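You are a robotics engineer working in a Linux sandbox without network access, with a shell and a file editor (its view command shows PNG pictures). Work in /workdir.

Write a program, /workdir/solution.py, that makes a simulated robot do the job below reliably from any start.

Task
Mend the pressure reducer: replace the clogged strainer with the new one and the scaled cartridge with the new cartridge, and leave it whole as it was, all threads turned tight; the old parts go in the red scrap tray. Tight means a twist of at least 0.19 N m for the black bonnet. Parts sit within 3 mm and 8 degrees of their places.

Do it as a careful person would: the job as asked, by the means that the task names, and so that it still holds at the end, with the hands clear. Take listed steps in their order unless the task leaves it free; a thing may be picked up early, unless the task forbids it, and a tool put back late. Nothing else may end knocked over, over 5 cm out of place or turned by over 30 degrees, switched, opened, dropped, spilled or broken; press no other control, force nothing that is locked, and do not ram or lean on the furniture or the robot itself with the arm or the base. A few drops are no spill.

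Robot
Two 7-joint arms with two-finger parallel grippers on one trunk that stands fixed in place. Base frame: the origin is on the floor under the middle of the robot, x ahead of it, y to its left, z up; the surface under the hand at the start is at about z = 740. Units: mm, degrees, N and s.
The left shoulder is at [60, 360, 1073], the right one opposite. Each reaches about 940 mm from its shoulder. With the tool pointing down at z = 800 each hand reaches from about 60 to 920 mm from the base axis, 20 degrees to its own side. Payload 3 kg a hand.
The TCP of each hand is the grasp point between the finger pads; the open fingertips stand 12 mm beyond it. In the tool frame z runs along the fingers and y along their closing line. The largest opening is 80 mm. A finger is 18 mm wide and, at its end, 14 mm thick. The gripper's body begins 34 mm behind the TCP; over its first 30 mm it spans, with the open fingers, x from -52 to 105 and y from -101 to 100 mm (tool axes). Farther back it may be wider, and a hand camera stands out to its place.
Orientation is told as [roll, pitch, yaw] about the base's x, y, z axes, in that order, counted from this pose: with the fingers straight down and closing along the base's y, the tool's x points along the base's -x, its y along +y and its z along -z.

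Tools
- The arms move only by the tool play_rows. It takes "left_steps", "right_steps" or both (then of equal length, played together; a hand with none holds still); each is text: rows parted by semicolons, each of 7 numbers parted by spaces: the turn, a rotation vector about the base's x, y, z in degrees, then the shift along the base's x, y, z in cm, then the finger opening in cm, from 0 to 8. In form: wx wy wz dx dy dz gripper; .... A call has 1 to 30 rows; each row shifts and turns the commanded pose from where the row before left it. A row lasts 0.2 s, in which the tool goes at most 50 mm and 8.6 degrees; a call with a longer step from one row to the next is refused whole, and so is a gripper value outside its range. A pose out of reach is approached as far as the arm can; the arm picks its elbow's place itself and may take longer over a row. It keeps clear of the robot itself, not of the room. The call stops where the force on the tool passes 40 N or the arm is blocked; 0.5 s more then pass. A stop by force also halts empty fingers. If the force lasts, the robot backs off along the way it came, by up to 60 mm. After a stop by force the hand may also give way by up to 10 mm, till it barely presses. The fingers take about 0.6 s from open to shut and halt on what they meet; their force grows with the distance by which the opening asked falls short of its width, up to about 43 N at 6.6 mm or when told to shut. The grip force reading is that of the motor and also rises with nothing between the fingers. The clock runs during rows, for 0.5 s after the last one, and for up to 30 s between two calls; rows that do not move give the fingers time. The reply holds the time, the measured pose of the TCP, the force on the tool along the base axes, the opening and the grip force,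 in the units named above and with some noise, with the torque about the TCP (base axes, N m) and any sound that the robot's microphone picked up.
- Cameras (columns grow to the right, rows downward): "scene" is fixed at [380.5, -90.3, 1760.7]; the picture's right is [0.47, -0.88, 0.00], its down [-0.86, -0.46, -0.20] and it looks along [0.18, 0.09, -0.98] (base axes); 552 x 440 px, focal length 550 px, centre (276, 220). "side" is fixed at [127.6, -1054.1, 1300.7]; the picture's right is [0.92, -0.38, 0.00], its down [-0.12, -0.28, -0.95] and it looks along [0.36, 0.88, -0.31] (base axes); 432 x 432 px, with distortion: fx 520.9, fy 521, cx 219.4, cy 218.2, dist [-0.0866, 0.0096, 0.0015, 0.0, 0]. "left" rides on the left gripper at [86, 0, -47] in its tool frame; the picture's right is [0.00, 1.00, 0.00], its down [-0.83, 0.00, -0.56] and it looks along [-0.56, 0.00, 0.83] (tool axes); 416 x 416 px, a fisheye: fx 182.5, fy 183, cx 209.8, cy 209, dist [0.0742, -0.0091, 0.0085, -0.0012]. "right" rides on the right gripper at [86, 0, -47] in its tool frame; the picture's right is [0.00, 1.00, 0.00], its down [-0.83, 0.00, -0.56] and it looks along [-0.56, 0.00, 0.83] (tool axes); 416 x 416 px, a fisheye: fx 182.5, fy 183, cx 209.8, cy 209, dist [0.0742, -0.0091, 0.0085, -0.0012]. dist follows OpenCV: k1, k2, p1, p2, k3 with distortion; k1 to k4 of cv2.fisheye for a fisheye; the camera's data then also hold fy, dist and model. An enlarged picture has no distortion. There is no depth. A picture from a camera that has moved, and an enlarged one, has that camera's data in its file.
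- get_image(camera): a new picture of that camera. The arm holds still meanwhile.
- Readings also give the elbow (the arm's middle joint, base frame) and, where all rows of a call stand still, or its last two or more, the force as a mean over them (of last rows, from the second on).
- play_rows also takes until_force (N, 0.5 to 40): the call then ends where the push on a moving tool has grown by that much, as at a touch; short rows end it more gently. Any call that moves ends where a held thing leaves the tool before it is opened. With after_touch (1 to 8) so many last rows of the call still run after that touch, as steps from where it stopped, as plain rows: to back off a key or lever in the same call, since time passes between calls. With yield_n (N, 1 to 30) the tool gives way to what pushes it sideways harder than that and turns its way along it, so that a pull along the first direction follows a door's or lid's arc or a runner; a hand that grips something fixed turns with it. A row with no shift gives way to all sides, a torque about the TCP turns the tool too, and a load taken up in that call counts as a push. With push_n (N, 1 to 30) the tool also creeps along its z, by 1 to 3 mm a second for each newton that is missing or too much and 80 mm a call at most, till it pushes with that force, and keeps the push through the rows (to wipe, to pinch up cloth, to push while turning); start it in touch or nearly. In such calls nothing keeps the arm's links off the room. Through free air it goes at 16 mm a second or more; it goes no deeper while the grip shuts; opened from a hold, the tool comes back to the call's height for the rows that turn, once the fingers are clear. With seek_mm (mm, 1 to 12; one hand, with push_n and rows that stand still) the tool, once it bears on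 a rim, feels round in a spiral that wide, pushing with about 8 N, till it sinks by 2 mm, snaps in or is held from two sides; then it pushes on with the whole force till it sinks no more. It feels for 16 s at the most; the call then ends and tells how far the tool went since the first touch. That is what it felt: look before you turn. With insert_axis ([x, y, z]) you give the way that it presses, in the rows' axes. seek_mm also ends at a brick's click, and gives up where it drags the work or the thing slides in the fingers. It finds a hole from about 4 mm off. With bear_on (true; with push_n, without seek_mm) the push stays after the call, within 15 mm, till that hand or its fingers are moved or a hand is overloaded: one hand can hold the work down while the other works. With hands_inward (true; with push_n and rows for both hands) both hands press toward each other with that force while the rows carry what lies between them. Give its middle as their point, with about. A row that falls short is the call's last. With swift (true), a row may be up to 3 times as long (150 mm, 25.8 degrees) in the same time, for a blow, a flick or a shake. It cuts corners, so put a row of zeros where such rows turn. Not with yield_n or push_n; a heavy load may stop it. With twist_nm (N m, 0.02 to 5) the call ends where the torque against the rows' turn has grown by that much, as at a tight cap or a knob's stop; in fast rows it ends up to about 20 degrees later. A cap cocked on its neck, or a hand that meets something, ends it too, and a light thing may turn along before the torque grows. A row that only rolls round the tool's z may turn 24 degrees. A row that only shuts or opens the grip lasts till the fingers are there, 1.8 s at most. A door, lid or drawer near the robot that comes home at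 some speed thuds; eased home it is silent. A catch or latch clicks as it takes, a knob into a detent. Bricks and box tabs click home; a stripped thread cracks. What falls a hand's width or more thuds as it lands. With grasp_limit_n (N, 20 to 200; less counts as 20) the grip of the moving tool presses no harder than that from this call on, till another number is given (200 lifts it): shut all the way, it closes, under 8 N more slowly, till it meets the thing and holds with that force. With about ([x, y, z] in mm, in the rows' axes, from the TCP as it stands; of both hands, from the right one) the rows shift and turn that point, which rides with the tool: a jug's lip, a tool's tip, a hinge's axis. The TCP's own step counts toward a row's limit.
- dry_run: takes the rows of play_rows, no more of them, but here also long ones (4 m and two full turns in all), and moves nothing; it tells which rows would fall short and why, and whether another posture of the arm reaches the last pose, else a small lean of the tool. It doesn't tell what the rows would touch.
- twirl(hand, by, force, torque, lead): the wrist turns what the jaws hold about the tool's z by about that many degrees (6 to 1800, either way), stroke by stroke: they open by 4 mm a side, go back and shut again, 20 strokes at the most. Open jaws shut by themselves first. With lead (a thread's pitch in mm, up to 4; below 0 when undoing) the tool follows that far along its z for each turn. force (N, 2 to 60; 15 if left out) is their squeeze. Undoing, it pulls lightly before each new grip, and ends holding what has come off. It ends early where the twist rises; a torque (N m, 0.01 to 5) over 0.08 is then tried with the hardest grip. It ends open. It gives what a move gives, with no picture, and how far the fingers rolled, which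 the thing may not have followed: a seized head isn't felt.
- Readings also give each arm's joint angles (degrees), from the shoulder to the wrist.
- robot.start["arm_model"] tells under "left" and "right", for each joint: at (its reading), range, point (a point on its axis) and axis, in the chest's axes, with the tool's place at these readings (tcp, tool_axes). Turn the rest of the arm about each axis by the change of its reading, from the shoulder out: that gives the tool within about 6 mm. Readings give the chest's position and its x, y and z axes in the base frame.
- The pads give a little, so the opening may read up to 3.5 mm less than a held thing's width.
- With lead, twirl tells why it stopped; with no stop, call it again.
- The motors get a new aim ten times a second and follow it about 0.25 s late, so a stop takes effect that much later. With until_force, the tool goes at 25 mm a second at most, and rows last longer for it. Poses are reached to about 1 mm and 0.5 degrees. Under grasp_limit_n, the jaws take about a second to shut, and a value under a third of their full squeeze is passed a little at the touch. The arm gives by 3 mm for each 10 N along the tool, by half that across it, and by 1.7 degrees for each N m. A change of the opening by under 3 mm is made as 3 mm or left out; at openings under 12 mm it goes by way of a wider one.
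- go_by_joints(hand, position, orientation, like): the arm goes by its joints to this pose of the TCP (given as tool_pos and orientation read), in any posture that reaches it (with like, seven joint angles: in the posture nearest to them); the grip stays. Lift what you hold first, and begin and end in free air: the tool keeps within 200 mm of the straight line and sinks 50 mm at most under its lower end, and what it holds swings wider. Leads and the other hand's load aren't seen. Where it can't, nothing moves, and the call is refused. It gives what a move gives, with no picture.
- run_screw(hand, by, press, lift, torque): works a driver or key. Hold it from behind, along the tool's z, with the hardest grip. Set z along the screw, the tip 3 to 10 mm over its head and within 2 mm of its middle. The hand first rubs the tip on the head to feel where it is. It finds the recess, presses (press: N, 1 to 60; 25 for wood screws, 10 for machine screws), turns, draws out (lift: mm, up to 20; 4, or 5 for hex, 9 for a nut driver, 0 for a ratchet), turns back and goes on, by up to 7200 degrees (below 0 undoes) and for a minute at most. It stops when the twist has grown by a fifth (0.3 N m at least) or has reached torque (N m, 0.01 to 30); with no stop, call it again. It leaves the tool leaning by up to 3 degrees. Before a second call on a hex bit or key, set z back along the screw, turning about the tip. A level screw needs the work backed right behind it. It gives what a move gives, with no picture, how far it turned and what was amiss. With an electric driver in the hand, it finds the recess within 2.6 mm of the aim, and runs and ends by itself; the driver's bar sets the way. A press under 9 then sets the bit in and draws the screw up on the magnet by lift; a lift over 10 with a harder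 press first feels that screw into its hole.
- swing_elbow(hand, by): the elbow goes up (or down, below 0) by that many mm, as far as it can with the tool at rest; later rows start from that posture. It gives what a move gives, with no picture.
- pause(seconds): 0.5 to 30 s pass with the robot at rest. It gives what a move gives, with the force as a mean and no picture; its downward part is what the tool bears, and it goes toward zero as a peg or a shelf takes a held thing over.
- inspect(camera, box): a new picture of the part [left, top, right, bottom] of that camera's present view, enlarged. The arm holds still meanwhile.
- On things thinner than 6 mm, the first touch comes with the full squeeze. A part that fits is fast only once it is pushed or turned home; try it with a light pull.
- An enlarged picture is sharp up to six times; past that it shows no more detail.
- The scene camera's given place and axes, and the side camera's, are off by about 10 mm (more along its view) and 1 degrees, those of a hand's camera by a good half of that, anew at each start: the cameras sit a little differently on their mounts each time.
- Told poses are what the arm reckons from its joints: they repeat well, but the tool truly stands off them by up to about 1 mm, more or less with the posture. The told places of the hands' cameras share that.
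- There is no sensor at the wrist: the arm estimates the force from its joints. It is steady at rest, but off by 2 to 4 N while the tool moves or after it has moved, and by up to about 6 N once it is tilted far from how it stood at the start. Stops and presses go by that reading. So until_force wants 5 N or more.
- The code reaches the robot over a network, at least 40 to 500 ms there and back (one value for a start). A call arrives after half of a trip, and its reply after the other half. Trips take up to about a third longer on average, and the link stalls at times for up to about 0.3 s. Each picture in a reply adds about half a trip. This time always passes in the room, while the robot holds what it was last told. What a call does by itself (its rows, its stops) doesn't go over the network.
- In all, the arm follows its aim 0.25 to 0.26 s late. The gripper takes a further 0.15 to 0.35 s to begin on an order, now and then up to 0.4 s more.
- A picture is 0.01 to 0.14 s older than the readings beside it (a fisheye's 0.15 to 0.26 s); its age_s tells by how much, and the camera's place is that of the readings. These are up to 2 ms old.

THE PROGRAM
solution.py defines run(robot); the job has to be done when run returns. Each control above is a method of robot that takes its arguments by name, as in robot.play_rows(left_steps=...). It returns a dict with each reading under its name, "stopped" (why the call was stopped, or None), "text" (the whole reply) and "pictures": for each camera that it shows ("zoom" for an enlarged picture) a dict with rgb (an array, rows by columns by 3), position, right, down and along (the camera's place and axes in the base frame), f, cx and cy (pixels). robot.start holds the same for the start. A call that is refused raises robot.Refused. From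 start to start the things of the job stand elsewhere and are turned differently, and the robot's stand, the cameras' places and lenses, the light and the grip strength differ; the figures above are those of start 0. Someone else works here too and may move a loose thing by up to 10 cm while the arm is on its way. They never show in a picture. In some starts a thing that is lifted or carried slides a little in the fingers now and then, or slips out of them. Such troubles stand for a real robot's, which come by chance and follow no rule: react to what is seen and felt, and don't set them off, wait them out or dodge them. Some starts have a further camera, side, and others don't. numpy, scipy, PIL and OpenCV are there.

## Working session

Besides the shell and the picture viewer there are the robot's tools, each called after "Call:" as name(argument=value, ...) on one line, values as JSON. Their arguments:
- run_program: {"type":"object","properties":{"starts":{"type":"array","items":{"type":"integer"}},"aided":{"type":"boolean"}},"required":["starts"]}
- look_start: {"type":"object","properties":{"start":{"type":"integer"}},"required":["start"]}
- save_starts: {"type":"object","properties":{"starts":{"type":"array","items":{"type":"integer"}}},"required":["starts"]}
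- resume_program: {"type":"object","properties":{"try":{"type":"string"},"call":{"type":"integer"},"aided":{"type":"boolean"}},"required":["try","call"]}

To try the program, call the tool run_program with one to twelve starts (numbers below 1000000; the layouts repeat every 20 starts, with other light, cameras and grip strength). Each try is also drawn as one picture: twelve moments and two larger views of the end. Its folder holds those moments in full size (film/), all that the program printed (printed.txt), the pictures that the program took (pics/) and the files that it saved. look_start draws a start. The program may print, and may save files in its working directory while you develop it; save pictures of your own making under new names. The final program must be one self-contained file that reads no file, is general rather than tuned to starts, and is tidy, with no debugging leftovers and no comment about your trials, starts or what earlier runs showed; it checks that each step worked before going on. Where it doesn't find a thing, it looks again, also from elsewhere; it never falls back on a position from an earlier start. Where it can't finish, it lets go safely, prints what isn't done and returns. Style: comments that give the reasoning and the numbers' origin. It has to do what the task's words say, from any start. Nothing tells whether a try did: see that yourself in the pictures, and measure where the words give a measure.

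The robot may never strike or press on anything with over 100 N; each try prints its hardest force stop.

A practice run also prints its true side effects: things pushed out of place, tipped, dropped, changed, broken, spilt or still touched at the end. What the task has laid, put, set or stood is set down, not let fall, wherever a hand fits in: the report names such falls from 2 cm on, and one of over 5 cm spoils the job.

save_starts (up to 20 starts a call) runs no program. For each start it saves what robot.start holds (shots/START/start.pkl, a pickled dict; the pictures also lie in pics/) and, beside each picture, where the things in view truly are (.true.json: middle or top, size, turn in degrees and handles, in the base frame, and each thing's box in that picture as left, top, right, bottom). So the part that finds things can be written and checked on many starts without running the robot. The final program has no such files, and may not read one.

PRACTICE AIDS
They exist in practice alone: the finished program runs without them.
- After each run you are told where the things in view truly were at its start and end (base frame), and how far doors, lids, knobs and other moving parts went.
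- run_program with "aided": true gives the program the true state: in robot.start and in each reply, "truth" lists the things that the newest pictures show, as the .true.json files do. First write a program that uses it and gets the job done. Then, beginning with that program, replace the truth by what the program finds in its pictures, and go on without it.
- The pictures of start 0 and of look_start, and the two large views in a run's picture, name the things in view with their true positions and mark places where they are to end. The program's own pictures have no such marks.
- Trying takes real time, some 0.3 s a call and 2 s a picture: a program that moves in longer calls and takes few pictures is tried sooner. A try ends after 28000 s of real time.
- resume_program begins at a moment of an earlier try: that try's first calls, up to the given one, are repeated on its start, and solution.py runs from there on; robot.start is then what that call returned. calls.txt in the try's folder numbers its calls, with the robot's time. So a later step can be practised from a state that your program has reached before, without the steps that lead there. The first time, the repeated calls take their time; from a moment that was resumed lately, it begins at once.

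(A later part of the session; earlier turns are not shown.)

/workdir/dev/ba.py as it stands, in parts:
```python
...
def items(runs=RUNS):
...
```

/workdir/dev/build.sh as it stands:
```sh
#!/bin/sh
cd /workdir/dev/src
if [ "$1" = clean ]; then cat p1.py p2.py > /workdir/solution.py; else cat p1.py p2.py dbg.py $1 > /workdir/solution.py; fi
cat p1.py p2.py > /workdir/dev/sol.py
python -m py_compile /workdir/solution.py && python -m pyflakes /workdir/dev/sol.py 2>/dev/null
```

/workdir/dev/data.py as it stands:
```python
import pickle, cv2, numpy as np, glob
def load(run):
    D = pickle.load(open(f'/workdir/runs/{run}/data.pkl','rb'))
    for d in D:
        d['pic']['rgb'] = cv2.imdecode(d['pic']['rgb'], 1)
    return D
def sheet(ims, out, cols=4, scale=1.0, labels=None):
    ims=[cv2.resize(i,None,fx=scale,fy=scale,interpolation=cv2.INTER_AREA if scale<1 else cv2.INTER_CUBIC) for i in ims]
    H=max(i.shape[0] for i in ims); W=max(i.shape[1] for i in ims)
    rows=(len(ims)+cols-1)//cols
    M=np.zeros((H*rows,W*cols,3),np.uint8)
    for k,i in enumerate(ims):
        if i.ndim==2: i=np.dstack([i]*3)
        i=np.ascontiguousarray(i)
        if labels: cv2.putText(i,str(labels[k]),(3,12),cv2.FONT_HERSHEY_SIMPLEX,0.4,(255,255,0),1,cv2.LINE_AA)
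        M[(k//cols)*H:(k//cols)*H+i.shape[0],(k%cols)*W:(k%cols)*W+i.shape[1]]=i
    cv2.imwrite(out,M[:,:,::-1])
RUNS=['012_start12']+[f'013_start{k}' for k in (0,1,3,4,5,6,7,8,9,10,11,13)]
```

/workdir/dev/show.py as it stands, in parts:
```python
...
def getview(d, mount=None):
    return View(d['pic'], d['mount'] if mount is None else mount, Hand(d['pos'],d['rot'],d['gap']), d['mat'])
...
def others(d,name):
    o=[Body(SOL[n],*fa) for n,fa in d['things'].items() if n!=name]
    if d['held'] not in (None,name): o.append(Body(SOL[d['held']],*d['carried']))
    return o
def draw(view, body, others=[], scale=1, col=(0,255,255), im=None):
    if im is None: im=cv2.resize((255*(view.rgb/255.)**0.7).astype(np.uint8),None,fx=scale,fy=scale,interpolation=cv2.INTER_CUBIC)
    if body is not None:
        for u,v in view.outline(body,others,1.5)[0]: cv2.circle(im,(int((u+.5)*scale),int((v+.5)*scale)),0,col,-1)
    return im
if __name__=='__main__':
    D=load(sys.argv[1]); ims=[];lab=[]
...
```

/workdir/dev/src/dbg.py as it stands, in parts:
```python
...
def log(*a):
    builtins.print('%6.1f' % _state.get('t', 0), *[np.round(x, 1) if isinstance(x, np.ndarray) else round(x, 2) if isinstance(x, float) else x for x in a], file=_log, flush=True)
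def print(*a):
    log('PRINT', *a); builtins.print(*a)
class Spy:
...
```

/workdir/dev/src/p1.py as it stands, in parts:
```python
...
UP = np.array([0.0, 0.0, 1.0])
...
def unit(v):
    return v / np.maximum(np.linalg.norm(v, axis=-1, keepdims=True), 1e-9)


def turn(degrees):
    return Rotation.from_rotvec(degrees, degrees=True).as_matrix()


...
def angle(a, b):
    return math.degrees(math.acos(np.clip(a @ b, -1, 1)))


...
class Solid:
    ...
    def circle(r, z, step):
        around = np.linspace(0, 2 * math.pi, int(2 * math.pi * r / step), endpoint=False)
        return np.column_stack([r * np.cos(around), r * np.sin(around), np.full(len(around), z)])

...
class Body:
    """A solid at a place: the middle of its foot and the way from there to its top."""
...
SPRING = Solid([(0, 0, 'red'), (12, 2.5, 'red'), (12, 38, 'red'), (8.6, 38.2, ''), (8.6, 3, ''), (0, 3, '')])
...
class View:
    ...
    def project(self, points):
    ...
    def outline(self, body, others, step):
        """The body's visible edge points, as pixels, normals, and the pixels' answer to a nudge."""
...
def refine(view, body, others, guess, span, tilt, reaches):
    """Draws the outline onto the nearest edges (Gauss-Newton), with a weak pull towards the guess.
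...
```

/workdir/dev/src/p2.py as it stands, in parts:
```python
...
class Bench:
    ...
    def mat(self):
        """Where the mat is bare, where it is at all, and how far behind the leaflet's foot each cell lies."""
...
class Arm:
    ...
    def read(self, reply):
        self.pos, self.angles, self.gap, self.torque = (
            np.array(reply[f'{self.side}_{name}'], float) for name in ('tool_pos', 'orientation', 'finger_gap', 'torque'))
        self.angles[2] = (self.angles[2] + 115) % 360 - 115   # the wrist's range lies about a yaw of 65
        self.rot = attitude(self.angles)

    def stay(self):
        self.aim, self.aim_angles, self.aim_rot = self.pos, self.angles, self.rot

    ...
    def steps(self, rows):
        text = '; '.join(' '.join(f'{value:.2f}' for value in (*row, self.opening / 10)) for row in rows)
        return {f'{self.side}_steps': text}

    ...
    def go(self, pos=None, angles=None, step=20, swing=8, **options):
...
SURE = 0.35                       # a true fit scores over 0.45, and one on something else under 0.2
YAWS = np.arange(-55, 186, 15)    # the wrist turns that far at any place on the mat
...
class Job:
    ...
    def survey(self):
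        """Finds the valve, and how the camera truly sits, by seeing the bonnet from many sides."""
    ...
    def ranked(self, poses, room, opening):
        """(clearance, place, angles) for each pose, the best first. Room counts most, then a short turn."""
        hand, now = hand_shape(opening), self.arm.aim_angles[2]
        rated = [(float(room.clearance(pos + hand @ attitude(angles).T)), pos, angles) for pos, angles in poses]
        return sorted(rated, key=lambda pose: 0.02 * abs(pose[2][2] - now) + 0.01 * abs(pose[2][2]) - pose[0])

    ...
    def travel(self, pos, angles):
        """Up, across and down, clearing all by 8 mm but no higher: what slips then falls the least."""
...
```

View /tmp/a.png

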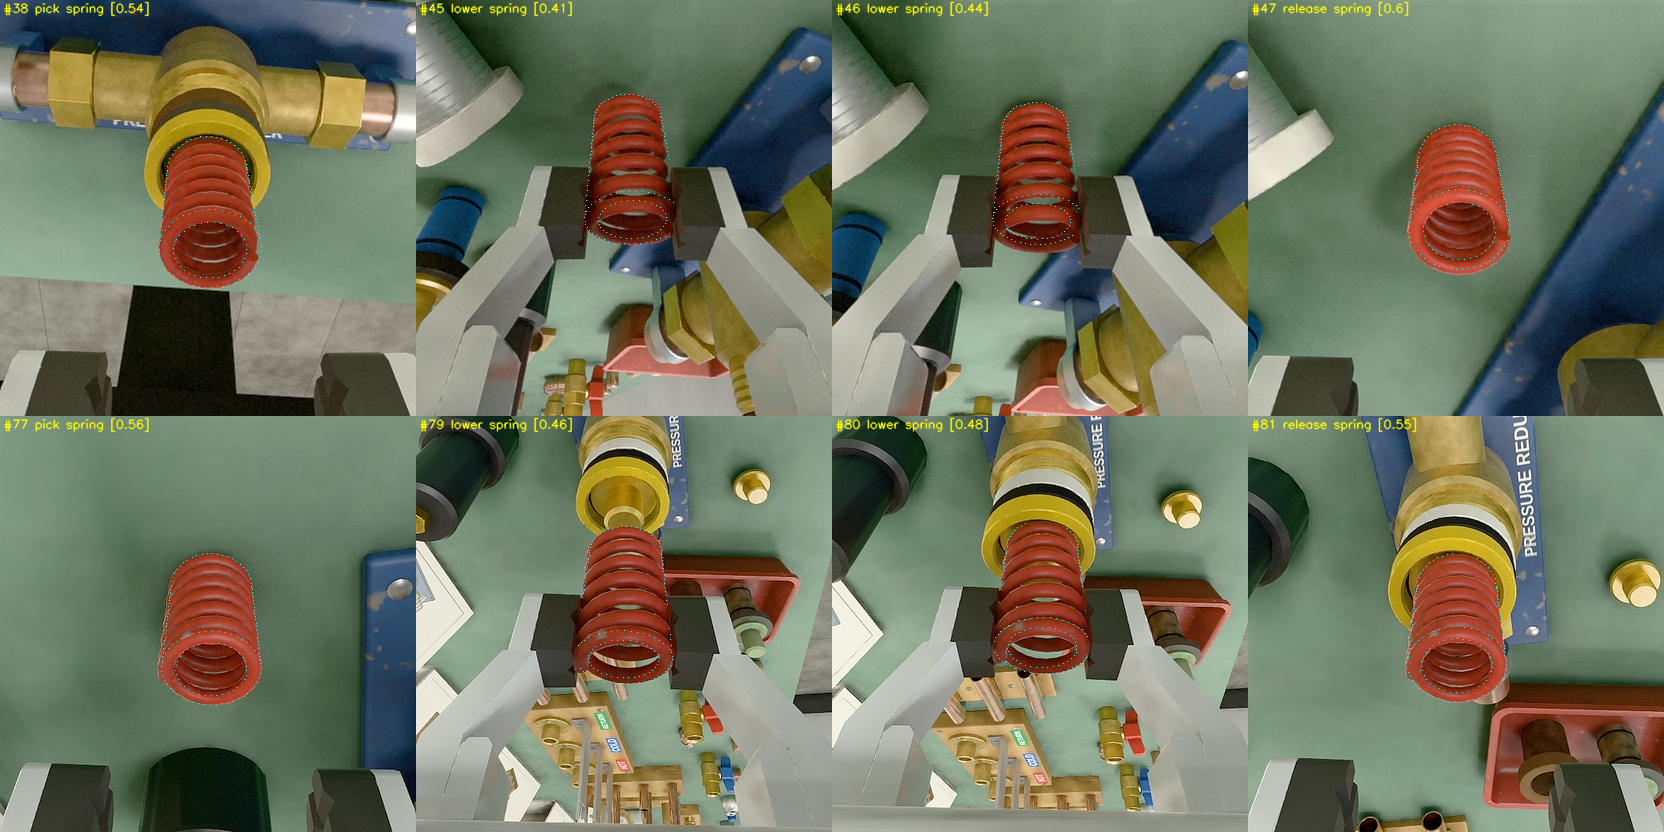

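```bash
cd /workdir/dev; export OMP_NUM_THREADS=1 OPENBLAS_NUM_THREADS=1; cat > t6.py <<'E'
from show import *
import os
np.set_printoptions(suppress=True,precision=2,linewidth=200)
runs=['015_start2','015_start14']+[f'016_start{k}' for k in (0,3,4,5,6,7,8,9,10,15,16,17)]
if not os.path.exists('sight.pkl'):
    S={}
    for r in runs:
        D=load(r); s=[]
        for d in D:
            if d['tag']: break
            for n,gf,ga,f,a,sc in d['fits']:
                if n=='bonnet' and sc>SURE:
                    v=getview(d); s.append((np.array(d['pic']['position']),v.told,(f+a*51-v.eye)@v.rot))
        S[r]=(s,np.array(D[3]['truth']['black bonnet']['centre']))
    pickle.dump(S,open('sight.pkl','wb'))
S=pickle.load(open('sight.pkl','rb'))
def cal(s,sc_prior,fix=None):
    def mis(u):
        m,p,k=u[:6],u[6:9],u[9]
        e=[m/[3,3,10,.5,.5,.5],[k/sc_prior]]
        for pos,told,c in s:
            eye=pos+told@m[:3]
            e.append(((p-eye)@told@turn(m[3:])-c*(1+k))/(0.4+(np.linalg.norm(c)/300)**2*np.array([.3,.3,1.5])))
        return np.concatenate(e)
    r=optimize.least_squares(mis,[0]*6+[535,0,857,0],loss='soft_l1',f_scale=2,x_scale=[1]*9+[.01]); return r.x,r.fun
for sp in (1e-5,0.02):
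    E=[];R=[]
    for r,(s,t) in S.items():
        x,f=cal(s,sp); E.append([*(x[6:9]-t),x[9]*100]); 
        if len(s)==9: R.append(f[7:].reshape(-1,3))
    E=np.array(E); print(sp,'mean',E.mean(0),'sd',E.std(0)); print(np.mean(R,0).T); print(np.std(R,0).T)
E
python t6.py
```

```text
1e-05 mean [-0.11  0.28 -1.27  0.  ] sd [0.45 0.46 0.5  0.  ]
[[ 0.07 -0.01 -0.06  0.06  0.   -0.08 -0.05  0.03  0.  ]
 [-0.34 -0.03 -0.12  0.05  0.42  0.06 -0.01 -0.13  0.09]
 [ 0.23  0.2  -0.02 -0.11  0.01 -0.18 -0.04  0.15 -0.03]]
[[0.35 0.29 0.3  0.27 0.28 0.41 0.22 0.19 0.17]
 [0.33 0.25 0.26 0.38 0.65 0.44 0.25 0.24 0.15]
 [0.27 0.15 0.19 0.19 0.22 0.28 0.21 0.17 0.24]]
0.02 mean [-0.13  0.29 -1.27  0.18] sd [0.45 0.46 0.5  0.16]
[[ 0.01  0.01 -0.07  0.07  0.01 -0.08 -0.03  0.04 -0.01]
 [-0.04 -0.01 -0.15  0.02  0.39 -0.02 -0.05 -0.15  0.08]
 [ 0.15  0.11 -0.04 -0.13 -0.01 -0.11 -0.02  0.18 -0.  ]]
[[0.31 0.28 0.29 0.28 0.28 0.41 0.21 0.19 0.17]
 [0.16 0.23 0.25 0.38 0.65 0.45 0.25 0.24 0.15]
 [0.27 0.13 0.19 0.2  0.23 0.28 0.21 0.18 0.25]]
```

```bash
cd /workdir/runs; for r in 016_start0 016_start3 016_start5 016_start7; do echo == $r; grep -v travel $r/log.txt | grep -B7 -A1 -m2 "PRINT.*\(force\|missed\|slipped\)" | cut -c1-230; done
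```

```text
== 016_start0
 222.4   spot [144. 112.   0.] cpu 0.64
 231.9   lower slip ring [678.9  76.8 764.4] [ 0.  -0.1 -9.8] 37.0
 231.9     fit #40 slip ring sc 0.61 foot [679.   77.  750.8] tilt 0.2 shift [-0.  -0.3  0. ] err [-1.   1.  -0.2] 0
 236.8     fit #41 slip ring sc 0.66 foot [679.7  77.4 739.5] tilt 0.7 shift [-0.3  0.2 -0.1] err [-1.2  0.4 -0.5] 0
 236.8   short by 0.56
 236.8   release slip ring [680.   77.  753.2] [ 0.1 -0.1 -9.8] 37.0
 238.8      >> [679.8, 77.0, 752.2] [0.0, -0.1, -10.1] 51.8 [-1.4, -1.3, 0.6] ['stopped in row 1 (right hand): the force on the tool passed its limit at 40 N (the readings are from after the']
 238.8 PRINT slip ring: stopped in row 1 (right hand): the force on the tool passed its limit at 40 N (the readings are from after the stop)
 238.8 RECOVER SLIP RING [679.8  77.  752.2] [  0.   -0.1 -10.1] 51.8
== 016_start3
 216.0   short by -0.1
 216.0   release old cartridge [505.7 187.4 799.8] [  0.    0.  -10.1] 14.4
 218.7     fit #49 old cartridge sc 0.62 foot [504.5 187.6 741.9] tilt 0.3 shift [-0.6 -0.  -0. ] err [-0.3 -0.5 -1.6] 0
 218.7 PICK OLD STRAINER [505.4 187.7 844.8] [  0.    0.  -10.1] 29.4
 222.9     fit #51 old strainer sc 0.67 foot [534.7 -34.6 781.4] tilt 0.5 shift [-0.2 -0.4 -0.7] err [-0.2  0.3 -2.1] 0
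 228.3   scrap old strainer [534.3 -34.8 825.1] [ -0.1  -0.1 -10.1] 38.6
 229.5      >> [534.3, -34.8, 825.1] [-0.1, 0.0, -10.1] 38.6 [2.9, 0.7, 2.4] ['stopped in row 3 (right hand): the force on the tool passed its limit at 46 N (the readings are from after the']
 229.5 PRINT old strainer: stopped in row 3 (right hand): the force on the tool passed its limit at 46 N (the readings are from after the stop)
 229.5 RECOVER OLD STRAINER [534.3 -34.8 825.1] [ -0.1   0.  -10.1] 38.6
== 016_start5
 233.4     fit #41 slip ring sc 0.7 foot [437.1 157.5 739. ] tilt 0.3 shift [-0.1 -0.1 -0.1] err [ 0.2  0.5 -1. ] 0
 233.4   short by 0.14
 233.4   release slip ring [437.2 157.1 752.5] [  0.    0.  -54.8] 36.7
 237.3     fit #42 slip ring sc 0.76 foot [437.4 157.3 738.6] tilt 0.1 shift [ 0.3 -0.2 -0.4] err [ 0.4  0.3 -1.4] 0
 237.3 PICK OLD CARTRIDGE [436.3 157.2 796.7] [  0.1   0.  -54.8] 51.7
 242.4     fit #44 old cartridge sc 0.61 foot [485.2 -34.3 787.4] tilt 0.2 shift [ 0.4  0.3 -0.5] err [ 0.3 -0.3 -1.1] 0
 249.2      >> [485.6, -33.7, 844.6] [0.1, 0.0, -54.8] 22.4 [1.1, 0.3, 0.0] ['stopped in row 1 (right hand): the force on the tool passed its limit at 40 N (the readings are from after the']
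 249.2 PRINT old cartridge: stopped in row 1 (right hand): the force on the tool passed its limit at 40 N (the readings are from after the stop)
 249.2 RECOVER NONE [485.6 -33.7 844.6] [  0.1   0.  -54.8] 22.4
== 016_start7
 205.8     fit #40 slip ring sc 0.69 foot [645.1  -8.7 750.3] tilt 0.3 shift [-0.9 -1.   0.8] err [-0.9 -0.7 -2.7] 0
 209.3     fit #41 slip ring sc 0.75 foot [646.3  -7.7 738.1] tilt 0.5 shift [-0.1  0.1  0.3] err [-0.7 -0.7 -2.9] 0
 209.3   short by 0.15
 209.3   release slip ring [647.1  -7.1 751.7] [ 0.   0.1 80.3] 36.0
 212.1     fit #42 slip ring sc 0.77 foot [646.9  -7.6 737.3] tilt 0.1 shift [ 0.5  0.1 -0.8] err [-0.1 -0.6 -2.7] 0
 212.1 PICK OLD CARTRIDGE [647.3  -7.2 795.9] [ 0.   0.1 80. ] 52.0
 216.1     fit #44 old cartridge sc 0.63 foot [ 533.9 -136.9  786.2] tilt 0.3 shift [-0.5 -1.2 -0.8] err [-1.1 -0.8 -2.3] 0
 221.7 PRINT old cartridge: the fingers missed it
 221.7 RECOVER OLD CARTRIDGE [ 533.4 -136.7  842.5] [ 0.1  0.1 79.9] 26.0
--
 380.4     fit #84 spring sc 0.43 foot [ 533.8 -136.9  832.5] tilt 3.2 shift [-1.5 -2.8  3.5] err [-1.8 -1.8 -3.4] 0
 380.4   short by 2.58
 398.1     fit #85 spring sc 0.45 foot [ 533.9 -137.6  830. ] tilt 5.2 shift [-0.  -0.3  0.1] err [-1.2 -1.9 -3. ] 1
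 398.1   release spring [ 533.9 -137.7  868.4] [-0.3 -0.1 64.2] 23.2
 401.4     fit #86 spring sc 0.51 foot [ 534.9 -135.6  829.1] tilt 3.8 shift [ 1.4  2.3 -0.9] err [ 0.2 -0.6 -3.9] 0
 401.4 PICK SPRING PLATE [ 532.8 -137.7  911.6] [-0.1 -0.2 65.2] 38.2
 405.8     fit #88 spring plate sc 0.76 foot [614.6 -55.2 737.3] tilt 0.2 shift [0.4 0.1 0.1] err [-0.4 -1.2 -2.7] 0
 411.3 PRINT spring plate: the fingers missed it
 411.3 RECOVER SPRING PLATE [613.7 -54.7 760. ] [0.1 0.  5.7] 23.2
```

```bash
cd /workdir/dev/src; cat > x1.py <<'E'

def run(robot):
    robot = Spy(robot)
    job = Job(robot); arm = job.arm
    job.survey()
    c = job.bench.centre
    room = job.bench.room(job.things.values())
    bare, whole, _ = job.bench.mat()
    free = ndimage.distance_transform_edt(bare)
    free[np.linalg.norm(job.bench.ground - c, axis=-1) > 170] = 0
    spot = job.bench.ground.reshape(-1, 3)[np.argmax(free)]
    for op in (0, 15, 37, 52, 80, 0):
        arm.opening = op
        cl, pos, ang = job.ranked([(spot + 12 * UP, np.array([0, 0, y])) for y in YAWS], room, 80)[0]
        job.travel(pos + 10 * UP, ang)
        log('hover err', arm.pos - arm.aim)
        r = arm.go(pos - 4 * UP, step=1, until_force=5)
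        log('touch', op, r, arm.pos, 'level', float(c[2]))
        r = robot.pause(seconds=0.5); log(r['right_tool_pos'], r['right_wrist_force'])
        arm.go(arm.pos + 10 * UP)
    r = robot.play_rows(right_steps='0 0 0 0 0 -1.5 0', until_force=5); log(r['text'][-700:]); arm.read(r); arm.stay()
    job.travel(c + (0, 0, 250), [0, 0, 65])
    def ok(pos, ang):
        rows, at, rot = arm.rows(pos + 60 * UP, np.array(ang, float), 100, 30)
        rows = rows[:-1] + [[0, 0, 0, 0, 0, -6]]
        t = robot._r.dry_run(**arm.steps(rows))['text']
        return t
    shown = 0
    for nm, off, pitches in (('valve', (0, 0, 100), (-90, -70, -45, 45, 70)), ('near right', (-90, -120, 25), (-20, 45)), ('far right', (130, -120, 25), (-20, 45)), ('far left', (130, 130, 25), (-20, 45)), ('near left', (-90, 150, 25), (-20, 45))):
        for p in pitches:
            row = ''
            for yaw in range(-120, 241, 20):
                t = ok(c + off, [0, p, yaw]); g = 'every row is in reach' in t
                row += '#' if g else '.'
                if not g and shown < 4 and yaw in (0, 180): log(t); shown += 1
            log('%-10s %4d %s' % (nm, p, row))
E
cd ..; ./build.sh x1.py; python - <<'E'
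import json,glob
for s in range(0,20):
    f=glob.glob(f'/workdir/shots/{s}/**/*scene*.true.json',recursive=True)
    if not f: continue
    T=json.load(open(f[0])); T=T if isinstance(T,list) else T.get('things',T)
    if s==0: print([t['name'] for t in T]); print([t for t in T if 'leaflet' in t['name']])
E
```

```text
['new strainer', 'new cartridge', 'black bonnet', 'scrap', 'long cut tube', 'red scrap tray', 'long cut tube', 'long cut tube', 'bright copper tee', 'red-handled ball valve', 'bright end cap', 'pressure reducer leaflet', 'blue soldering case', 'bright copper elbow']
[{'name': 'pressure reducer leaflet', 'centre': [916.0, -28.0, 873.0], 'size': [420.0, 193.0, 265.0], 'yaw': -79.0, 'tilt': 0, 'foot_top_z': [740.0, 1005.0], 'box': [260, 0, 547, 145]}]
```

Call:
run_program(starts=[2], aided=true)

```text
start 2: the program ran to its end; ended at 141 s after 308 calls; force stops 0; side effects: none; picture: runs/017_start2/film.png
truly, at the start (base frame, mm): new strainer middle [450.0, -10.0, 759.0], turned 8.0 degrees; new cartridge middle [617.0, -148.0, 769.0], turned 52.0 degrees; black bonnet middle [535.0, -35.0, 857.0], turned -90.0 degrees; scrap top [464.0, 152.0, 744.0], turned -99.0 degrees; red scrap tray middle [464.0, 152.0, 754.0], turned -99.0 degrees; bright copper tee middle [447.0, 286.0, 749.0], turned 175.0 degrees; red-handled ball valve middle [504.0, 349.0, 765.0], turned -84.0 degrees; long cut tube middle [592.0, 260.0, 754.0], turned 0.0 degrees
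truly, at the end (base frame, mm): new strainer middle [450.0, -10.0, 759.0], turned 8.0 degrees; new cartridge middle [617.0, -148.0, 769.0], turned 52.0 degrees; black bonnet middle [535.0, -35.0, 857.0], turned -90.0 degrees; scrap top [464.0, 152.0, 744.0], turned -99.0 degrees; red scrap tray middle [464.0, 152.0, 754.0], turned -99.0 degrees; pressure reducer leaflet middle [828.0, -24.0, 873.0], turned -96.0 degrees; long cut tube middle [592.0, 260.0, 754.0], turned 0.0 degrees; long cut tube middle [640.0, 260.0, 754.0], turned 0.0 degrees; blue-handled ball valve middle [484.0, 562.0, 765.0], turned -98.0 degrees; bright end cap middle [444.0, 450.0, 747.0], turned 90.0 degrees; bright end cap middle [450.0, 505.0, 747.0], turned 90.0 degrees; long cut tube middle [688.0, 260.0, 754.0], turned 0.0 degrees; bright copper tee middle [447.0, 286.0, 749.0], turned 175.0 degrees; bright end cap middle [452.0, 395.0, 747.0], turned 90.0 degrees; bright copper elbow middle [517.0, 456.0, 749.0], turned 155.0 degrees; red-handled ball valve middle [504.0, 349.0, 765.0], turned -84.0 degrees
```

```bash
cd /workdir; sed -n '/SURVEY/,$p' runs/017_start2/log.txt | grep -v "travel\|END\|>>" | cut -c1-330; python - <<'E'
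import json,glob
for s in range(0,20):
    f=glob.glob(f'/workdir/shots/{s}/**/*scene*.true.json',recursive=True)
    if not f: continue
    T=json.load(open(f[0])); T=T if isinstance(T,list) else T.get('things',T)
    b=[t for t in T if t['name']=='black bonnet']
    if b: print(s,b[0]['centre'][:2],[(t['name'][:10],t['centre'],t['size'],t['yaw']) for t in T if 'case' in t['name'] or 'reducer leaf' in t['name']])
E
```

```text
  37.0 SURVEY [534.9 -35.2 737.9] mount [-1.53, 2.85, 6.98, 0.04, -0.08, -0.05] pipes 87
  44.3 hover err [-0.1 -0.7  0.2]
  47.3 touch 0 True [654.6  84.1 751.4] level 737.92
  48.5 [654.7, 84.1, 751.4] [-2.2, -0.2, -2.0]
  51.9 hover err [0.1 0.  0.5]
  55.1 touch 15 True [655.1  85.  751.4] level 737.92
  56.3 [655.2, 85.0, 751.4] [-0.5, 0.7, 0.3]
  59.1 hover err [0.3 0.3 0.4]
  62.2 touch 37 True [654.5  84.6 751.8] level 737.92
  63.4 [654.6, 84.6, 751.9] [0.0, 1.6, 0.4]
  66.8 hover err [ 0.   0.2 -0.1]
  69.8 touch 52 True [654.7  84.7 751.5] level 737.92
  70.9 [654.8, 84.7, 751.6] [-0.6, 1.6, 1.6]
  73.2 hover err [0.7 0.2 0.3]
  76.2 touch 80 True [655.3  84.9 751.4] level 737.92
  77.3 [655.4, 84.9, 751.5] [0.9, 0.8, 1.6]
  81.2 hover err [0.  0.6 0.1]
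  84.2 touch 0 True [654.9  84.8 751.7] level 737.92
  85.4 [655.0, 84.9, 751.7] [0.1, 2.2, 0.8]
  88.0 [-2.1, -37.4, -14.0, 141.1, -8.7, 75.7, -11.0]
left_elbow: [-69.2, 375.0, 1373.0]
right_tool_pos: [654.8, 84.6, 751.4]
right_orientation: [0.1, 0.5, -9.6]
right_wrist_force: [-0.8, 0.3, -0.1]
right_torque: [-0.13, 0.07, 0.19]
right_finger_gap: 0.0
right_gripper_force: 23.5
right_joint angles: [27.6, 61.6, 12.8, 71.3, -14.4, 48.9, 53.1]
right_elbow: [332.0, -197.0, 1152.0]
right joints allow a turn about the tool's z of: [80.0, -280.0]
chest position: [-0.2, 0.0, 1073.0]
chest axes: [[1.0, 0.0, 0.0], [0.0, 1.0, 0.0], [0.0, 0.0, 1.0]]
stopped in row 1 (right hand): the force on the tool changed by as much as was asked; the commanded pose now lies on the row's line, as far along as the tool got
  93.4 right hand would fall short: row 4, 5 (row 4: joint 5, 7 at its end (1 is at the shoulder); short by 15.0 mm and 17.0 degrees; another posture of the arm reaches the last pose)
  93.4 right hand would fall short: row 5, 6 (row 5: the arm is stretched; short by 4.0 mm and 6.0 degrees; no clear posture reaches the last pose from here; it does with the tool turned by [0.0, 0.0, -30.0] degrees about the base axes)
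  93.4 valve       -90 .####...#######....
  93.4 valve       -70 .######..#######...
  93.4 valve       -45 .##################
  93.4 valve        45 ###################
  93.4 valve        70 #######..########.#
  93.4 near right  -20 ###################
  93.4 near right   45 ###################
  93.4 far right   -20 ###################
  93.4 far right    45 #######.###########
  93.4 right hand would fall short: row 4, 5 (row 4: the arm is stretched; short by 10.0 mm and 5.0 degrees; no clear posture reaches the last pose from here; it does with the tool turned by [20.0, -21.0, -7.0] degrees about the base axes)
  93.4 far left    -20 ..#############....
  93.4 right hand would fall short: row 3, 4 (row 3: the arm is stretched; short by 83.0 mm and 27.0 degrees; no clear posture reaches the last pose from here)
  93.4 far left     45 ####........#######
  93.4 near left   -20 .##################
  93.4 near left    45 ###################
0 [535.0, -35.0] [('pressure r', [916.0, -28.0, 873.0], [420.0, 193.0, 265.0], -79.0), ('blue solde', [745.0, -520.0, 759.0], [220.0, 360.0, 38.0], -90.0)]
1 [485.0, -35.0] []
2 [535.0, -35.0] []
3 [535.0, -35.0] []
4 [535.0, 15.0] [('blue solde', [745.0, -470.0, 759.0], [220.0, 360.0, 38.0], -90.0)]
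5 [485.0, -35.0] []
6 [585.0, 15.0] [('pressure r', [863.0, -13.0, 873.0], [420.0, 193.0, 265.0], -89.0)]
7 [535.0, -135.0] []
8 [535.0, -85.0] []
9 [485.0, 65.0] [('pressure r', [759.0, 46.0, 873.0], [420.0, 193.0, 265.0], -95.0)]
10 [535.0, 15.0] []
11 [535.0, -85.0] []
12 [535.0, -85.0] []
13 [535.0, -85.0] []
14 [485.0, -35.0] [('pressure r', [795.0, -53.0, 873.0], [420.0, 193.0, 265.0], -93.0)]
15 [535.0, 15.0] [('blue solde', [745.0, -470.0, 759.0], [220.0, 360.0, 38.0], -90.0)]
16 [535.0, -135.0] []
17 [535.0, -35.0] []
18 [485.0, 15.0] []
19 [485.0, -85.0] [('pressure r', [792.0, -103.0, 873.0], [420.0, 193.0, 265.0], -86.0)]
```

```bash
cd /workdir/dev; export OMP_NUM_THREADS=1 OPENBLAS_NUM_THREADS=1; python - <<'E'
from show import *
runs=[f'016_start{k}' for k in (0,3,4,5,6,7,8,9,10,15,16,17)]
out=[]
for r in runs:
    D=load(r)
    for k,d in enumerate(D):
        if d['fits'] and d['fits'][0][0]=='spring' and d['fits'][-1][-1]>0.3 and 'red valve spring' in d['truth'] and len(out)<200 and not(r=='016_start16' and k>60):
            d['run']=r; d['k']=k; out.append(d)
print(len(out)); pickle.dump(out,open('springs.pkl','wb'))
ims=[];lab=[]
for d in [x for x in out if x['held']=='spring'][0:32:4]:
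    v=getview(d); n,gf,ga,f,a,sc=d['fits'][-1]
    u,w=v.project(f+a*20).astype(int)
    ims.append(draw(v,None)[max(w-100,0):w+100,u-70:u+70]); lab.append(d['run'][-7:]+' %d'%d['k'])
sheet(ims,'/tmp/a.png',4,2.6,lab)
print(out[0]['truth']['red valve spring'])
E
```

```text
88
{'name': 'red valve spring', 'centre': [535.0, -35.0, 852.0], 'size': [24.0, 24.0, 40.0], 'yaw': -90.0, 'tilt': 0, 'foot_top_z': [832.0, 872.0]}
```

View /tmp/a.png

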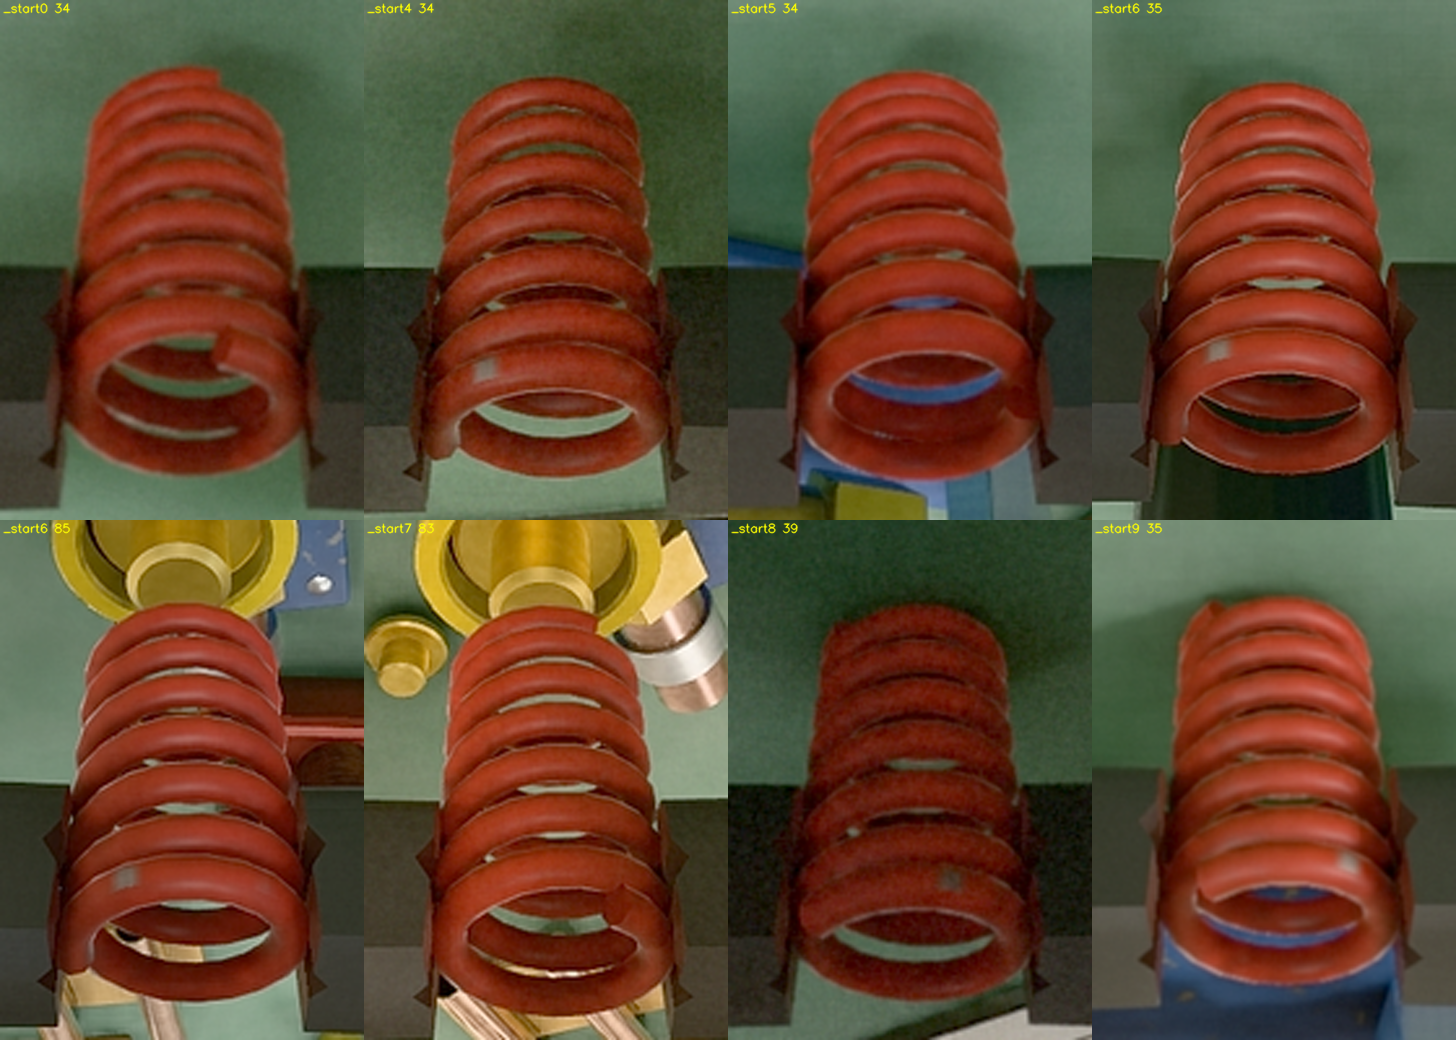

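```bash
cd /workdir/dev; export OMP_NUM_THREADS=1 OPENBLAS_NUM_THREADS=1; cat > t7.py <<'E'
from show import *
import time
np.set_printoptions(suppress=True,precision=2,linewidth=200)
S=pickle.load(open('springs.pkl','rb'))
class Coil(Solid):
    def __init__(s, spin, R, wire, turns, z, hand=1):
        s.__dict__.update(SPRING.__dict__); s.height=40
        s.spin,s.R,s.wire,s.turns,s.z,s.hand=spin,R,wire,turns,z,hand
    def inside(s,p):
        off=np.hypot(p[...,0],p[...,1])-s.R
        near=(abs(off)<s.wire)&(abs(p[...,2]-20)<20)
        q=p[near]
        share=s.hand*np.arctan2(q[:,1],q[:,0])/(2*np.pi)-s.spin
        t=share+np.round(np.interp(q[:,2],s.z,s.turns)-share)
        near[near]=np.hypot(off[near],q[:,2]-np.interp(t,s.turns,s.z,99,99))<s.wire-0.2
        return near
    def edges(s,eye,step):
        t=np.arange(0,s.turns[-1],step/(2*np.pi*s.R)); a=s.hand*2*np.pi*(t+s.spin)
        c=np.column_stack([s.R*np.cos(a),s.R*np.sin(a),np.interp(t,s.turns,s.z)])
        T=unit(np.gradient(c,axis=0)); n=s.wire*unit(np.cross(T,c-eye))
        return np.vstack([c+n,c-n]),np.vstack([T,T])
def mk(spin,P,hand=1):
    R,w,e,dz,N,z0=P
    return Coil(spin,R,w,[0,e,N-e,N],[z0,z0+dz,40-z0-dz,40-z0],hand)
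def cfit(d,P,hand=1,spins=np.arange(8)/8,start=None):
    v=d.setdefault('v',getview(d)); n,gf,ga,f,a,sc=d['fits'][-1]
    res=[]
    for s in spins:
        c=mk(s,P,hand); b=Body(c,f-a,a) if start is None else Body(c,start.foot,start.axis)
        res.append((*refine(v,b,others(d,'spring'),b,np.eye(3)*8,8,(4,3,2,1.5,1.5) if start is None else (2,1.5)),s))
    return max(res,key=lambda r:r[1])
if __name__=='__main__':
    P=[10.3,1.9,1,3.8,7,1.9]
    ims=[];lab=[]
    for hand in (1,-1):
        for d in [x for x in S if x['held']=='spring'][0:16:4]:
            t0=time.time(); b,sc,s=cfit(d,P,hand); v=d['v']
            print(hand,round(sc,2),s,b.centre-d['truth']['red valve spring']['centre'],round(b.tilt,1),time.time()-t0)
            u,w=v.project(b.centre).astype(int)
            ims.append(draw(v,b,others(d,'spring'),scale=3)[3*max(w-100,0):3*(w+80),3*(u-65):3*(u+65)]); lab.append('%d %.2f'%(hand,sc))
    sheet(ims,'/tmp/a.png',4,1,lab)
E
python t7.py
```

```text
1 0.42 0.125 [ 0.6   0.56 -2.87] 3.9 0.4752469062805176
1 0.42 0.75 [ 0.95 -0.03 -2.16] 1.2 0.47998595237731934
1 0.47 0.25 [ 0.49  0.92 -2.92] 1.4 0.48624205589294434
1 0.5 0.875 [ 1.15 -0.71 -2.02] 1.3 0.4846830368041992
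-1 0.36 0.125 [-0.07  0.59 -2.07] 1.5 0.43970680236816406
-1 0.39 0.75 [-0.56  0.5  -1.34] 0.3 0.45095062255859375
-1 0.4 0.0 [-0.9   0.76 -2.27] 2.2 0.45394301414489746
-1 0.42 0.375 [ 0.67  0.44 -2.97] 2.6 0.45566749572753906
```

View /tmp/a.png

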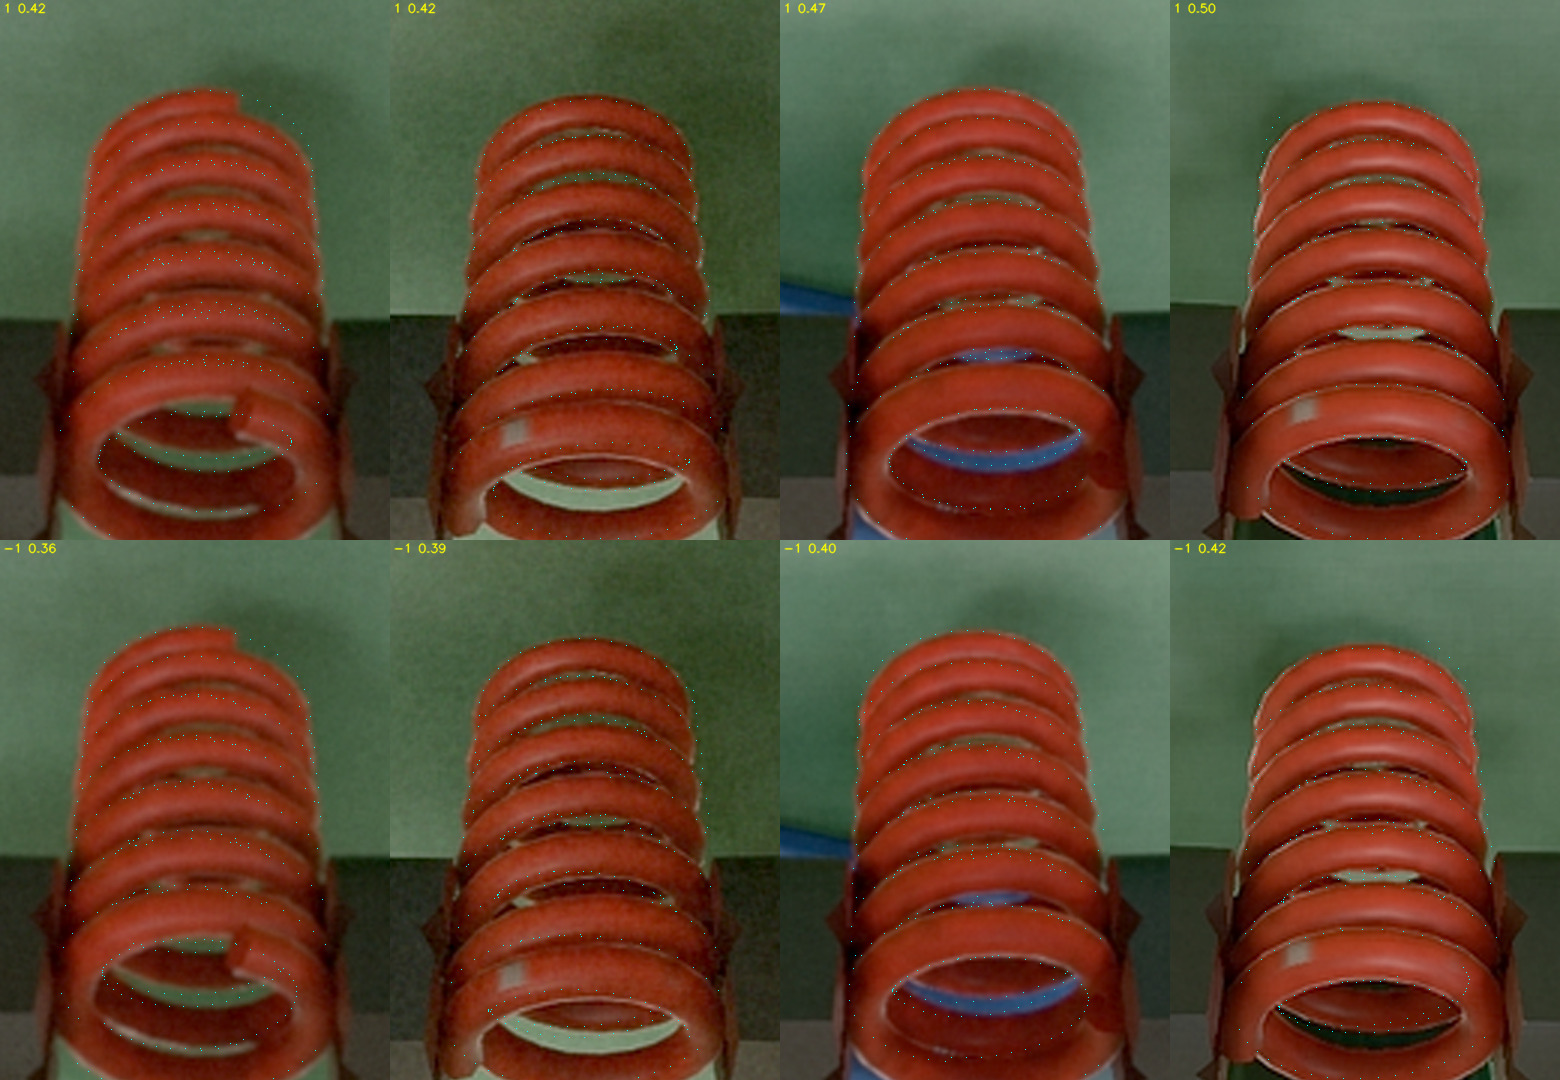

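```bash
cd /workdir/dev; export OMP_NUM_THREADS=1 OPENBLAS_NUM_THREADS=1; cat > t8.py <<'E'
from t7 import *
V=[d for d in S if d['truth']['red valve spring']['tilt']<2][::4]
print(len(V))
P=[10.3,1.9,1,3.8,7,1.9]
def ev(P,off):
    R=[]
    for d in V:
        t=d['truth']['red valve spring']
        b,sc,s=cfit(d,P,1,[(t['yaw']/360+off)%1],d.get('b')); R.append((b,sc))
    return np.mean([r[1] for r in R]),R
best=max((ev(P,o)[0],o) for o in np.arange(8)/8); print(best); off=best[1]
X=np.array(P+[off]); steps=np.array([.15,.1,.2,.5,.1,.3,.04])
for rnd in range(5):
    for d in V: d.pop('b',None)
    f,R=ev(X[:6],X[6])
    for d,r in zip(V,R): d['b']=r[0]
    f,R=ev(X[:6],X[6])
    for i in range(7):
        for sg in (1,-1):
            moved=False
            while True:
                Y=X.copy(); Y[i]+=sg*steps[i]
                if i==2: Y[3]*=Y[2]/X[2]
                g,R2=ev(Y[:6],Y[6])
                if g>f: f,X,R=g,Y,R2; moved=True
                else: break
            if moved: break
    E=np.array([r[0].centre-d['truth']['red valve spring']['centre'] for d,r in zip(V,R)])
    print(round(f,3),X,E.mean(0),E.std(0),np.mean([r[0].tilt for r in R]),flush=True); steps*=0.75
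E
python t8.py
```

```text
21
(np.float64(0.44678058852448155), np.float64(0.75))
0.468 [10.15  1.9   1.    3.3   7.1   1.6   0.79] [-0.09 -0.05 -2.41] [0.9  0.97 1.42] 1.32659220539946
0.475 [10.04  1.9   1.    3.3   7.1   1.6   0.82] [-0.43 -0.14 -1.65] [1.06 1.28 1.67] 1.0775595635160757
0.466 [10.04  1.96  1.    3.3   7.16  1.43  0.82] [-0.18 -0.07 -2.09] [1.05 1.33 1.54] 1.2556917008980903
0.466 [10.1   1.87  1.    3.3   7.16  1.18  0.82] [-0.18 -0.08 -2.29] [0.98 1.05 1.43] 1.3123084164957364
0.475 [10.1   1.94  0.94  2.93  7.16  1.08  0.82] [ 0.02 -0.08 -2.67] [1.01 0.96 1.31] 1.269828132545076
```

```bash
cd /workdir/dev; export OMP_NUM_THREADS=1 OPENBLAS_NUM_THREADS=1; cat > t9.py <<'E'
from t7 import *
P=[10.1,1.9,1,3.3,7.1,1.6]
ims=[];lab=[]
V=[d for d in S if d['truth']['red valve spring']['tilt']<2]
for d in V[::4]:
    t=d['truth']['red valve spring']
    b,sc,s=cfit(d,P,1,np.arange(12)/12); v=d['v']; n,gf,ga,f,a,sc0=d['fits'][-1]
    print(d['run'],d['k'],d['tag'][:7],round(sc,2),round((s-t['yaw']/360)%1,2),b.centre-t['centre'],round(b.tilt,1),'old',f+a*19.1-t['centre'],round(angle(a,UP),1))
    if len(ims)<8 and d['run'][-1] in '0567':
        u,w=v.project(b.centre).astype(int)
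        im=draw(v,None,scale=3)
        for x,y in v.outline(b,others(d,'spring'),1)[0]: cv2.circle(im,(int((x+.5)*3),int((y+.5)*3)),1,(0,255,255),-1)
        ims.append(im[3*max(w-85,0):3*(w+100),3*(u-62):3*(u+62)]); lab.append('%d %.2f'%(d['k'],sc))
sheet(ims,'/tmp/a.png',4,1,lab)
E
python t9.py
```

```text
016_start0 32 pick sp 0.49 0.75 [ 0.6   0.08 -1.31] 0.5 old [ 0.51  0.54 -2.46] 1.3
016_start0 87 pick sp 0.48 0.75 [-1.23 -0.03  0.24] 0.0 old [-0.64  0.25 -0.96] 1.1
016_start3 35 lower s 0.46 0.83 [-0.33  0.07 -2.84] 0.4 old [ 0.72  0.08 -3.71] 0.5
016_start4 35 lower s 0.44 0.75 [-0.19 -0.01 -2.21] 0.3 old [ 1.5  -0.11 -3.16] 0.2
016_start4 79 lower s 0.5 0.92 [-0.78 -0.2  -0.89] 0.9 old [-0.64 -0.12 -1.38] 0.9
016_start5 36 release 0.54 0.75 [-1.23  0.56 -1.02] 0.6 old [-0.8   0.79 -1.93] 0.5
016_start5 85 install 0.52 0.0 [-1.88  1.48 -0.5 ] 1.3 old [-1.23  1.46 -2.11] 1.0
016_start6 37 release 0.5 0.58 [ 0.63  0.23 -2.96] 0.5 old [ 0.82  2.56 -5.74] 0.7
016_start6 81 release 0.47 0.58 [ 0.27 -0.   -2.31] 0.9 old [ 0.42  1.52 -4.07] 1.1
016_start6 90 install 0.52 0.33 [ 0.58 -0.19 -3.83] 1.8 old [ 0.72 -0.33 -4.17] 0.9
016_start7 36 release 0.61 0.83 [-0.83 -1.34 -2.64] 0.5 old [-1.38 -0.69 -3.26] 4.0
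016_start7 85 lower s 0.44 0.74 [-2.09 -4.19 -1.33] 3.7 old [-1.23 -1.9  -2.96] 5.2
016_start8 38 lower s 0.45 0.91 [ 0.13 -0.73 -3.37] 1.2 old [ 0.65 -1.16 -3.6 ] 1.2
016_start8 83 lower s 0.48 0.91 [ 0.2  -0.15 -3.15] 1.1 old [-0.24  0.22 -2.88] 2.2
016_start9 34 lower s 0.5 0.96 [-2.25  0.54 -0.41] 1.0 old [-1.25  0.53 -0.88] 0.8
016_start10 47 release 0.52 0.53 [-0.11 -0.73 -3.87] 1.0 old [-0.54  0.11 -5.22] 0.4
016_start15 48 release 0.48 0.67 [ 0.85 -1.54 -0.61] 1.2 old [ 0.92 -1.81 -0.18] 1.3
016_start15 92 lower s 0.43 0.76 [ 0.32 -1.51 -0.74] 0.6 old [-0.27  0.03 -2.  ] 2.0
016_start16 35 lower s 0.47 0.83 [-0.26  1.52 -2.81] 0.6 old [ 0.91  0.51 -4.26] 0.9
016_start17 34 find sp 0.58 0.86 [-0.31  0.06 -0.39] 0.6 old [-0.94  0.02 -3.  ] 0.3
016_start17 40 release 0.63 0.86 [ 0.29  0.01 -1.05] 0.4 old [-0.63  0.04 -3.26] 1.3
```

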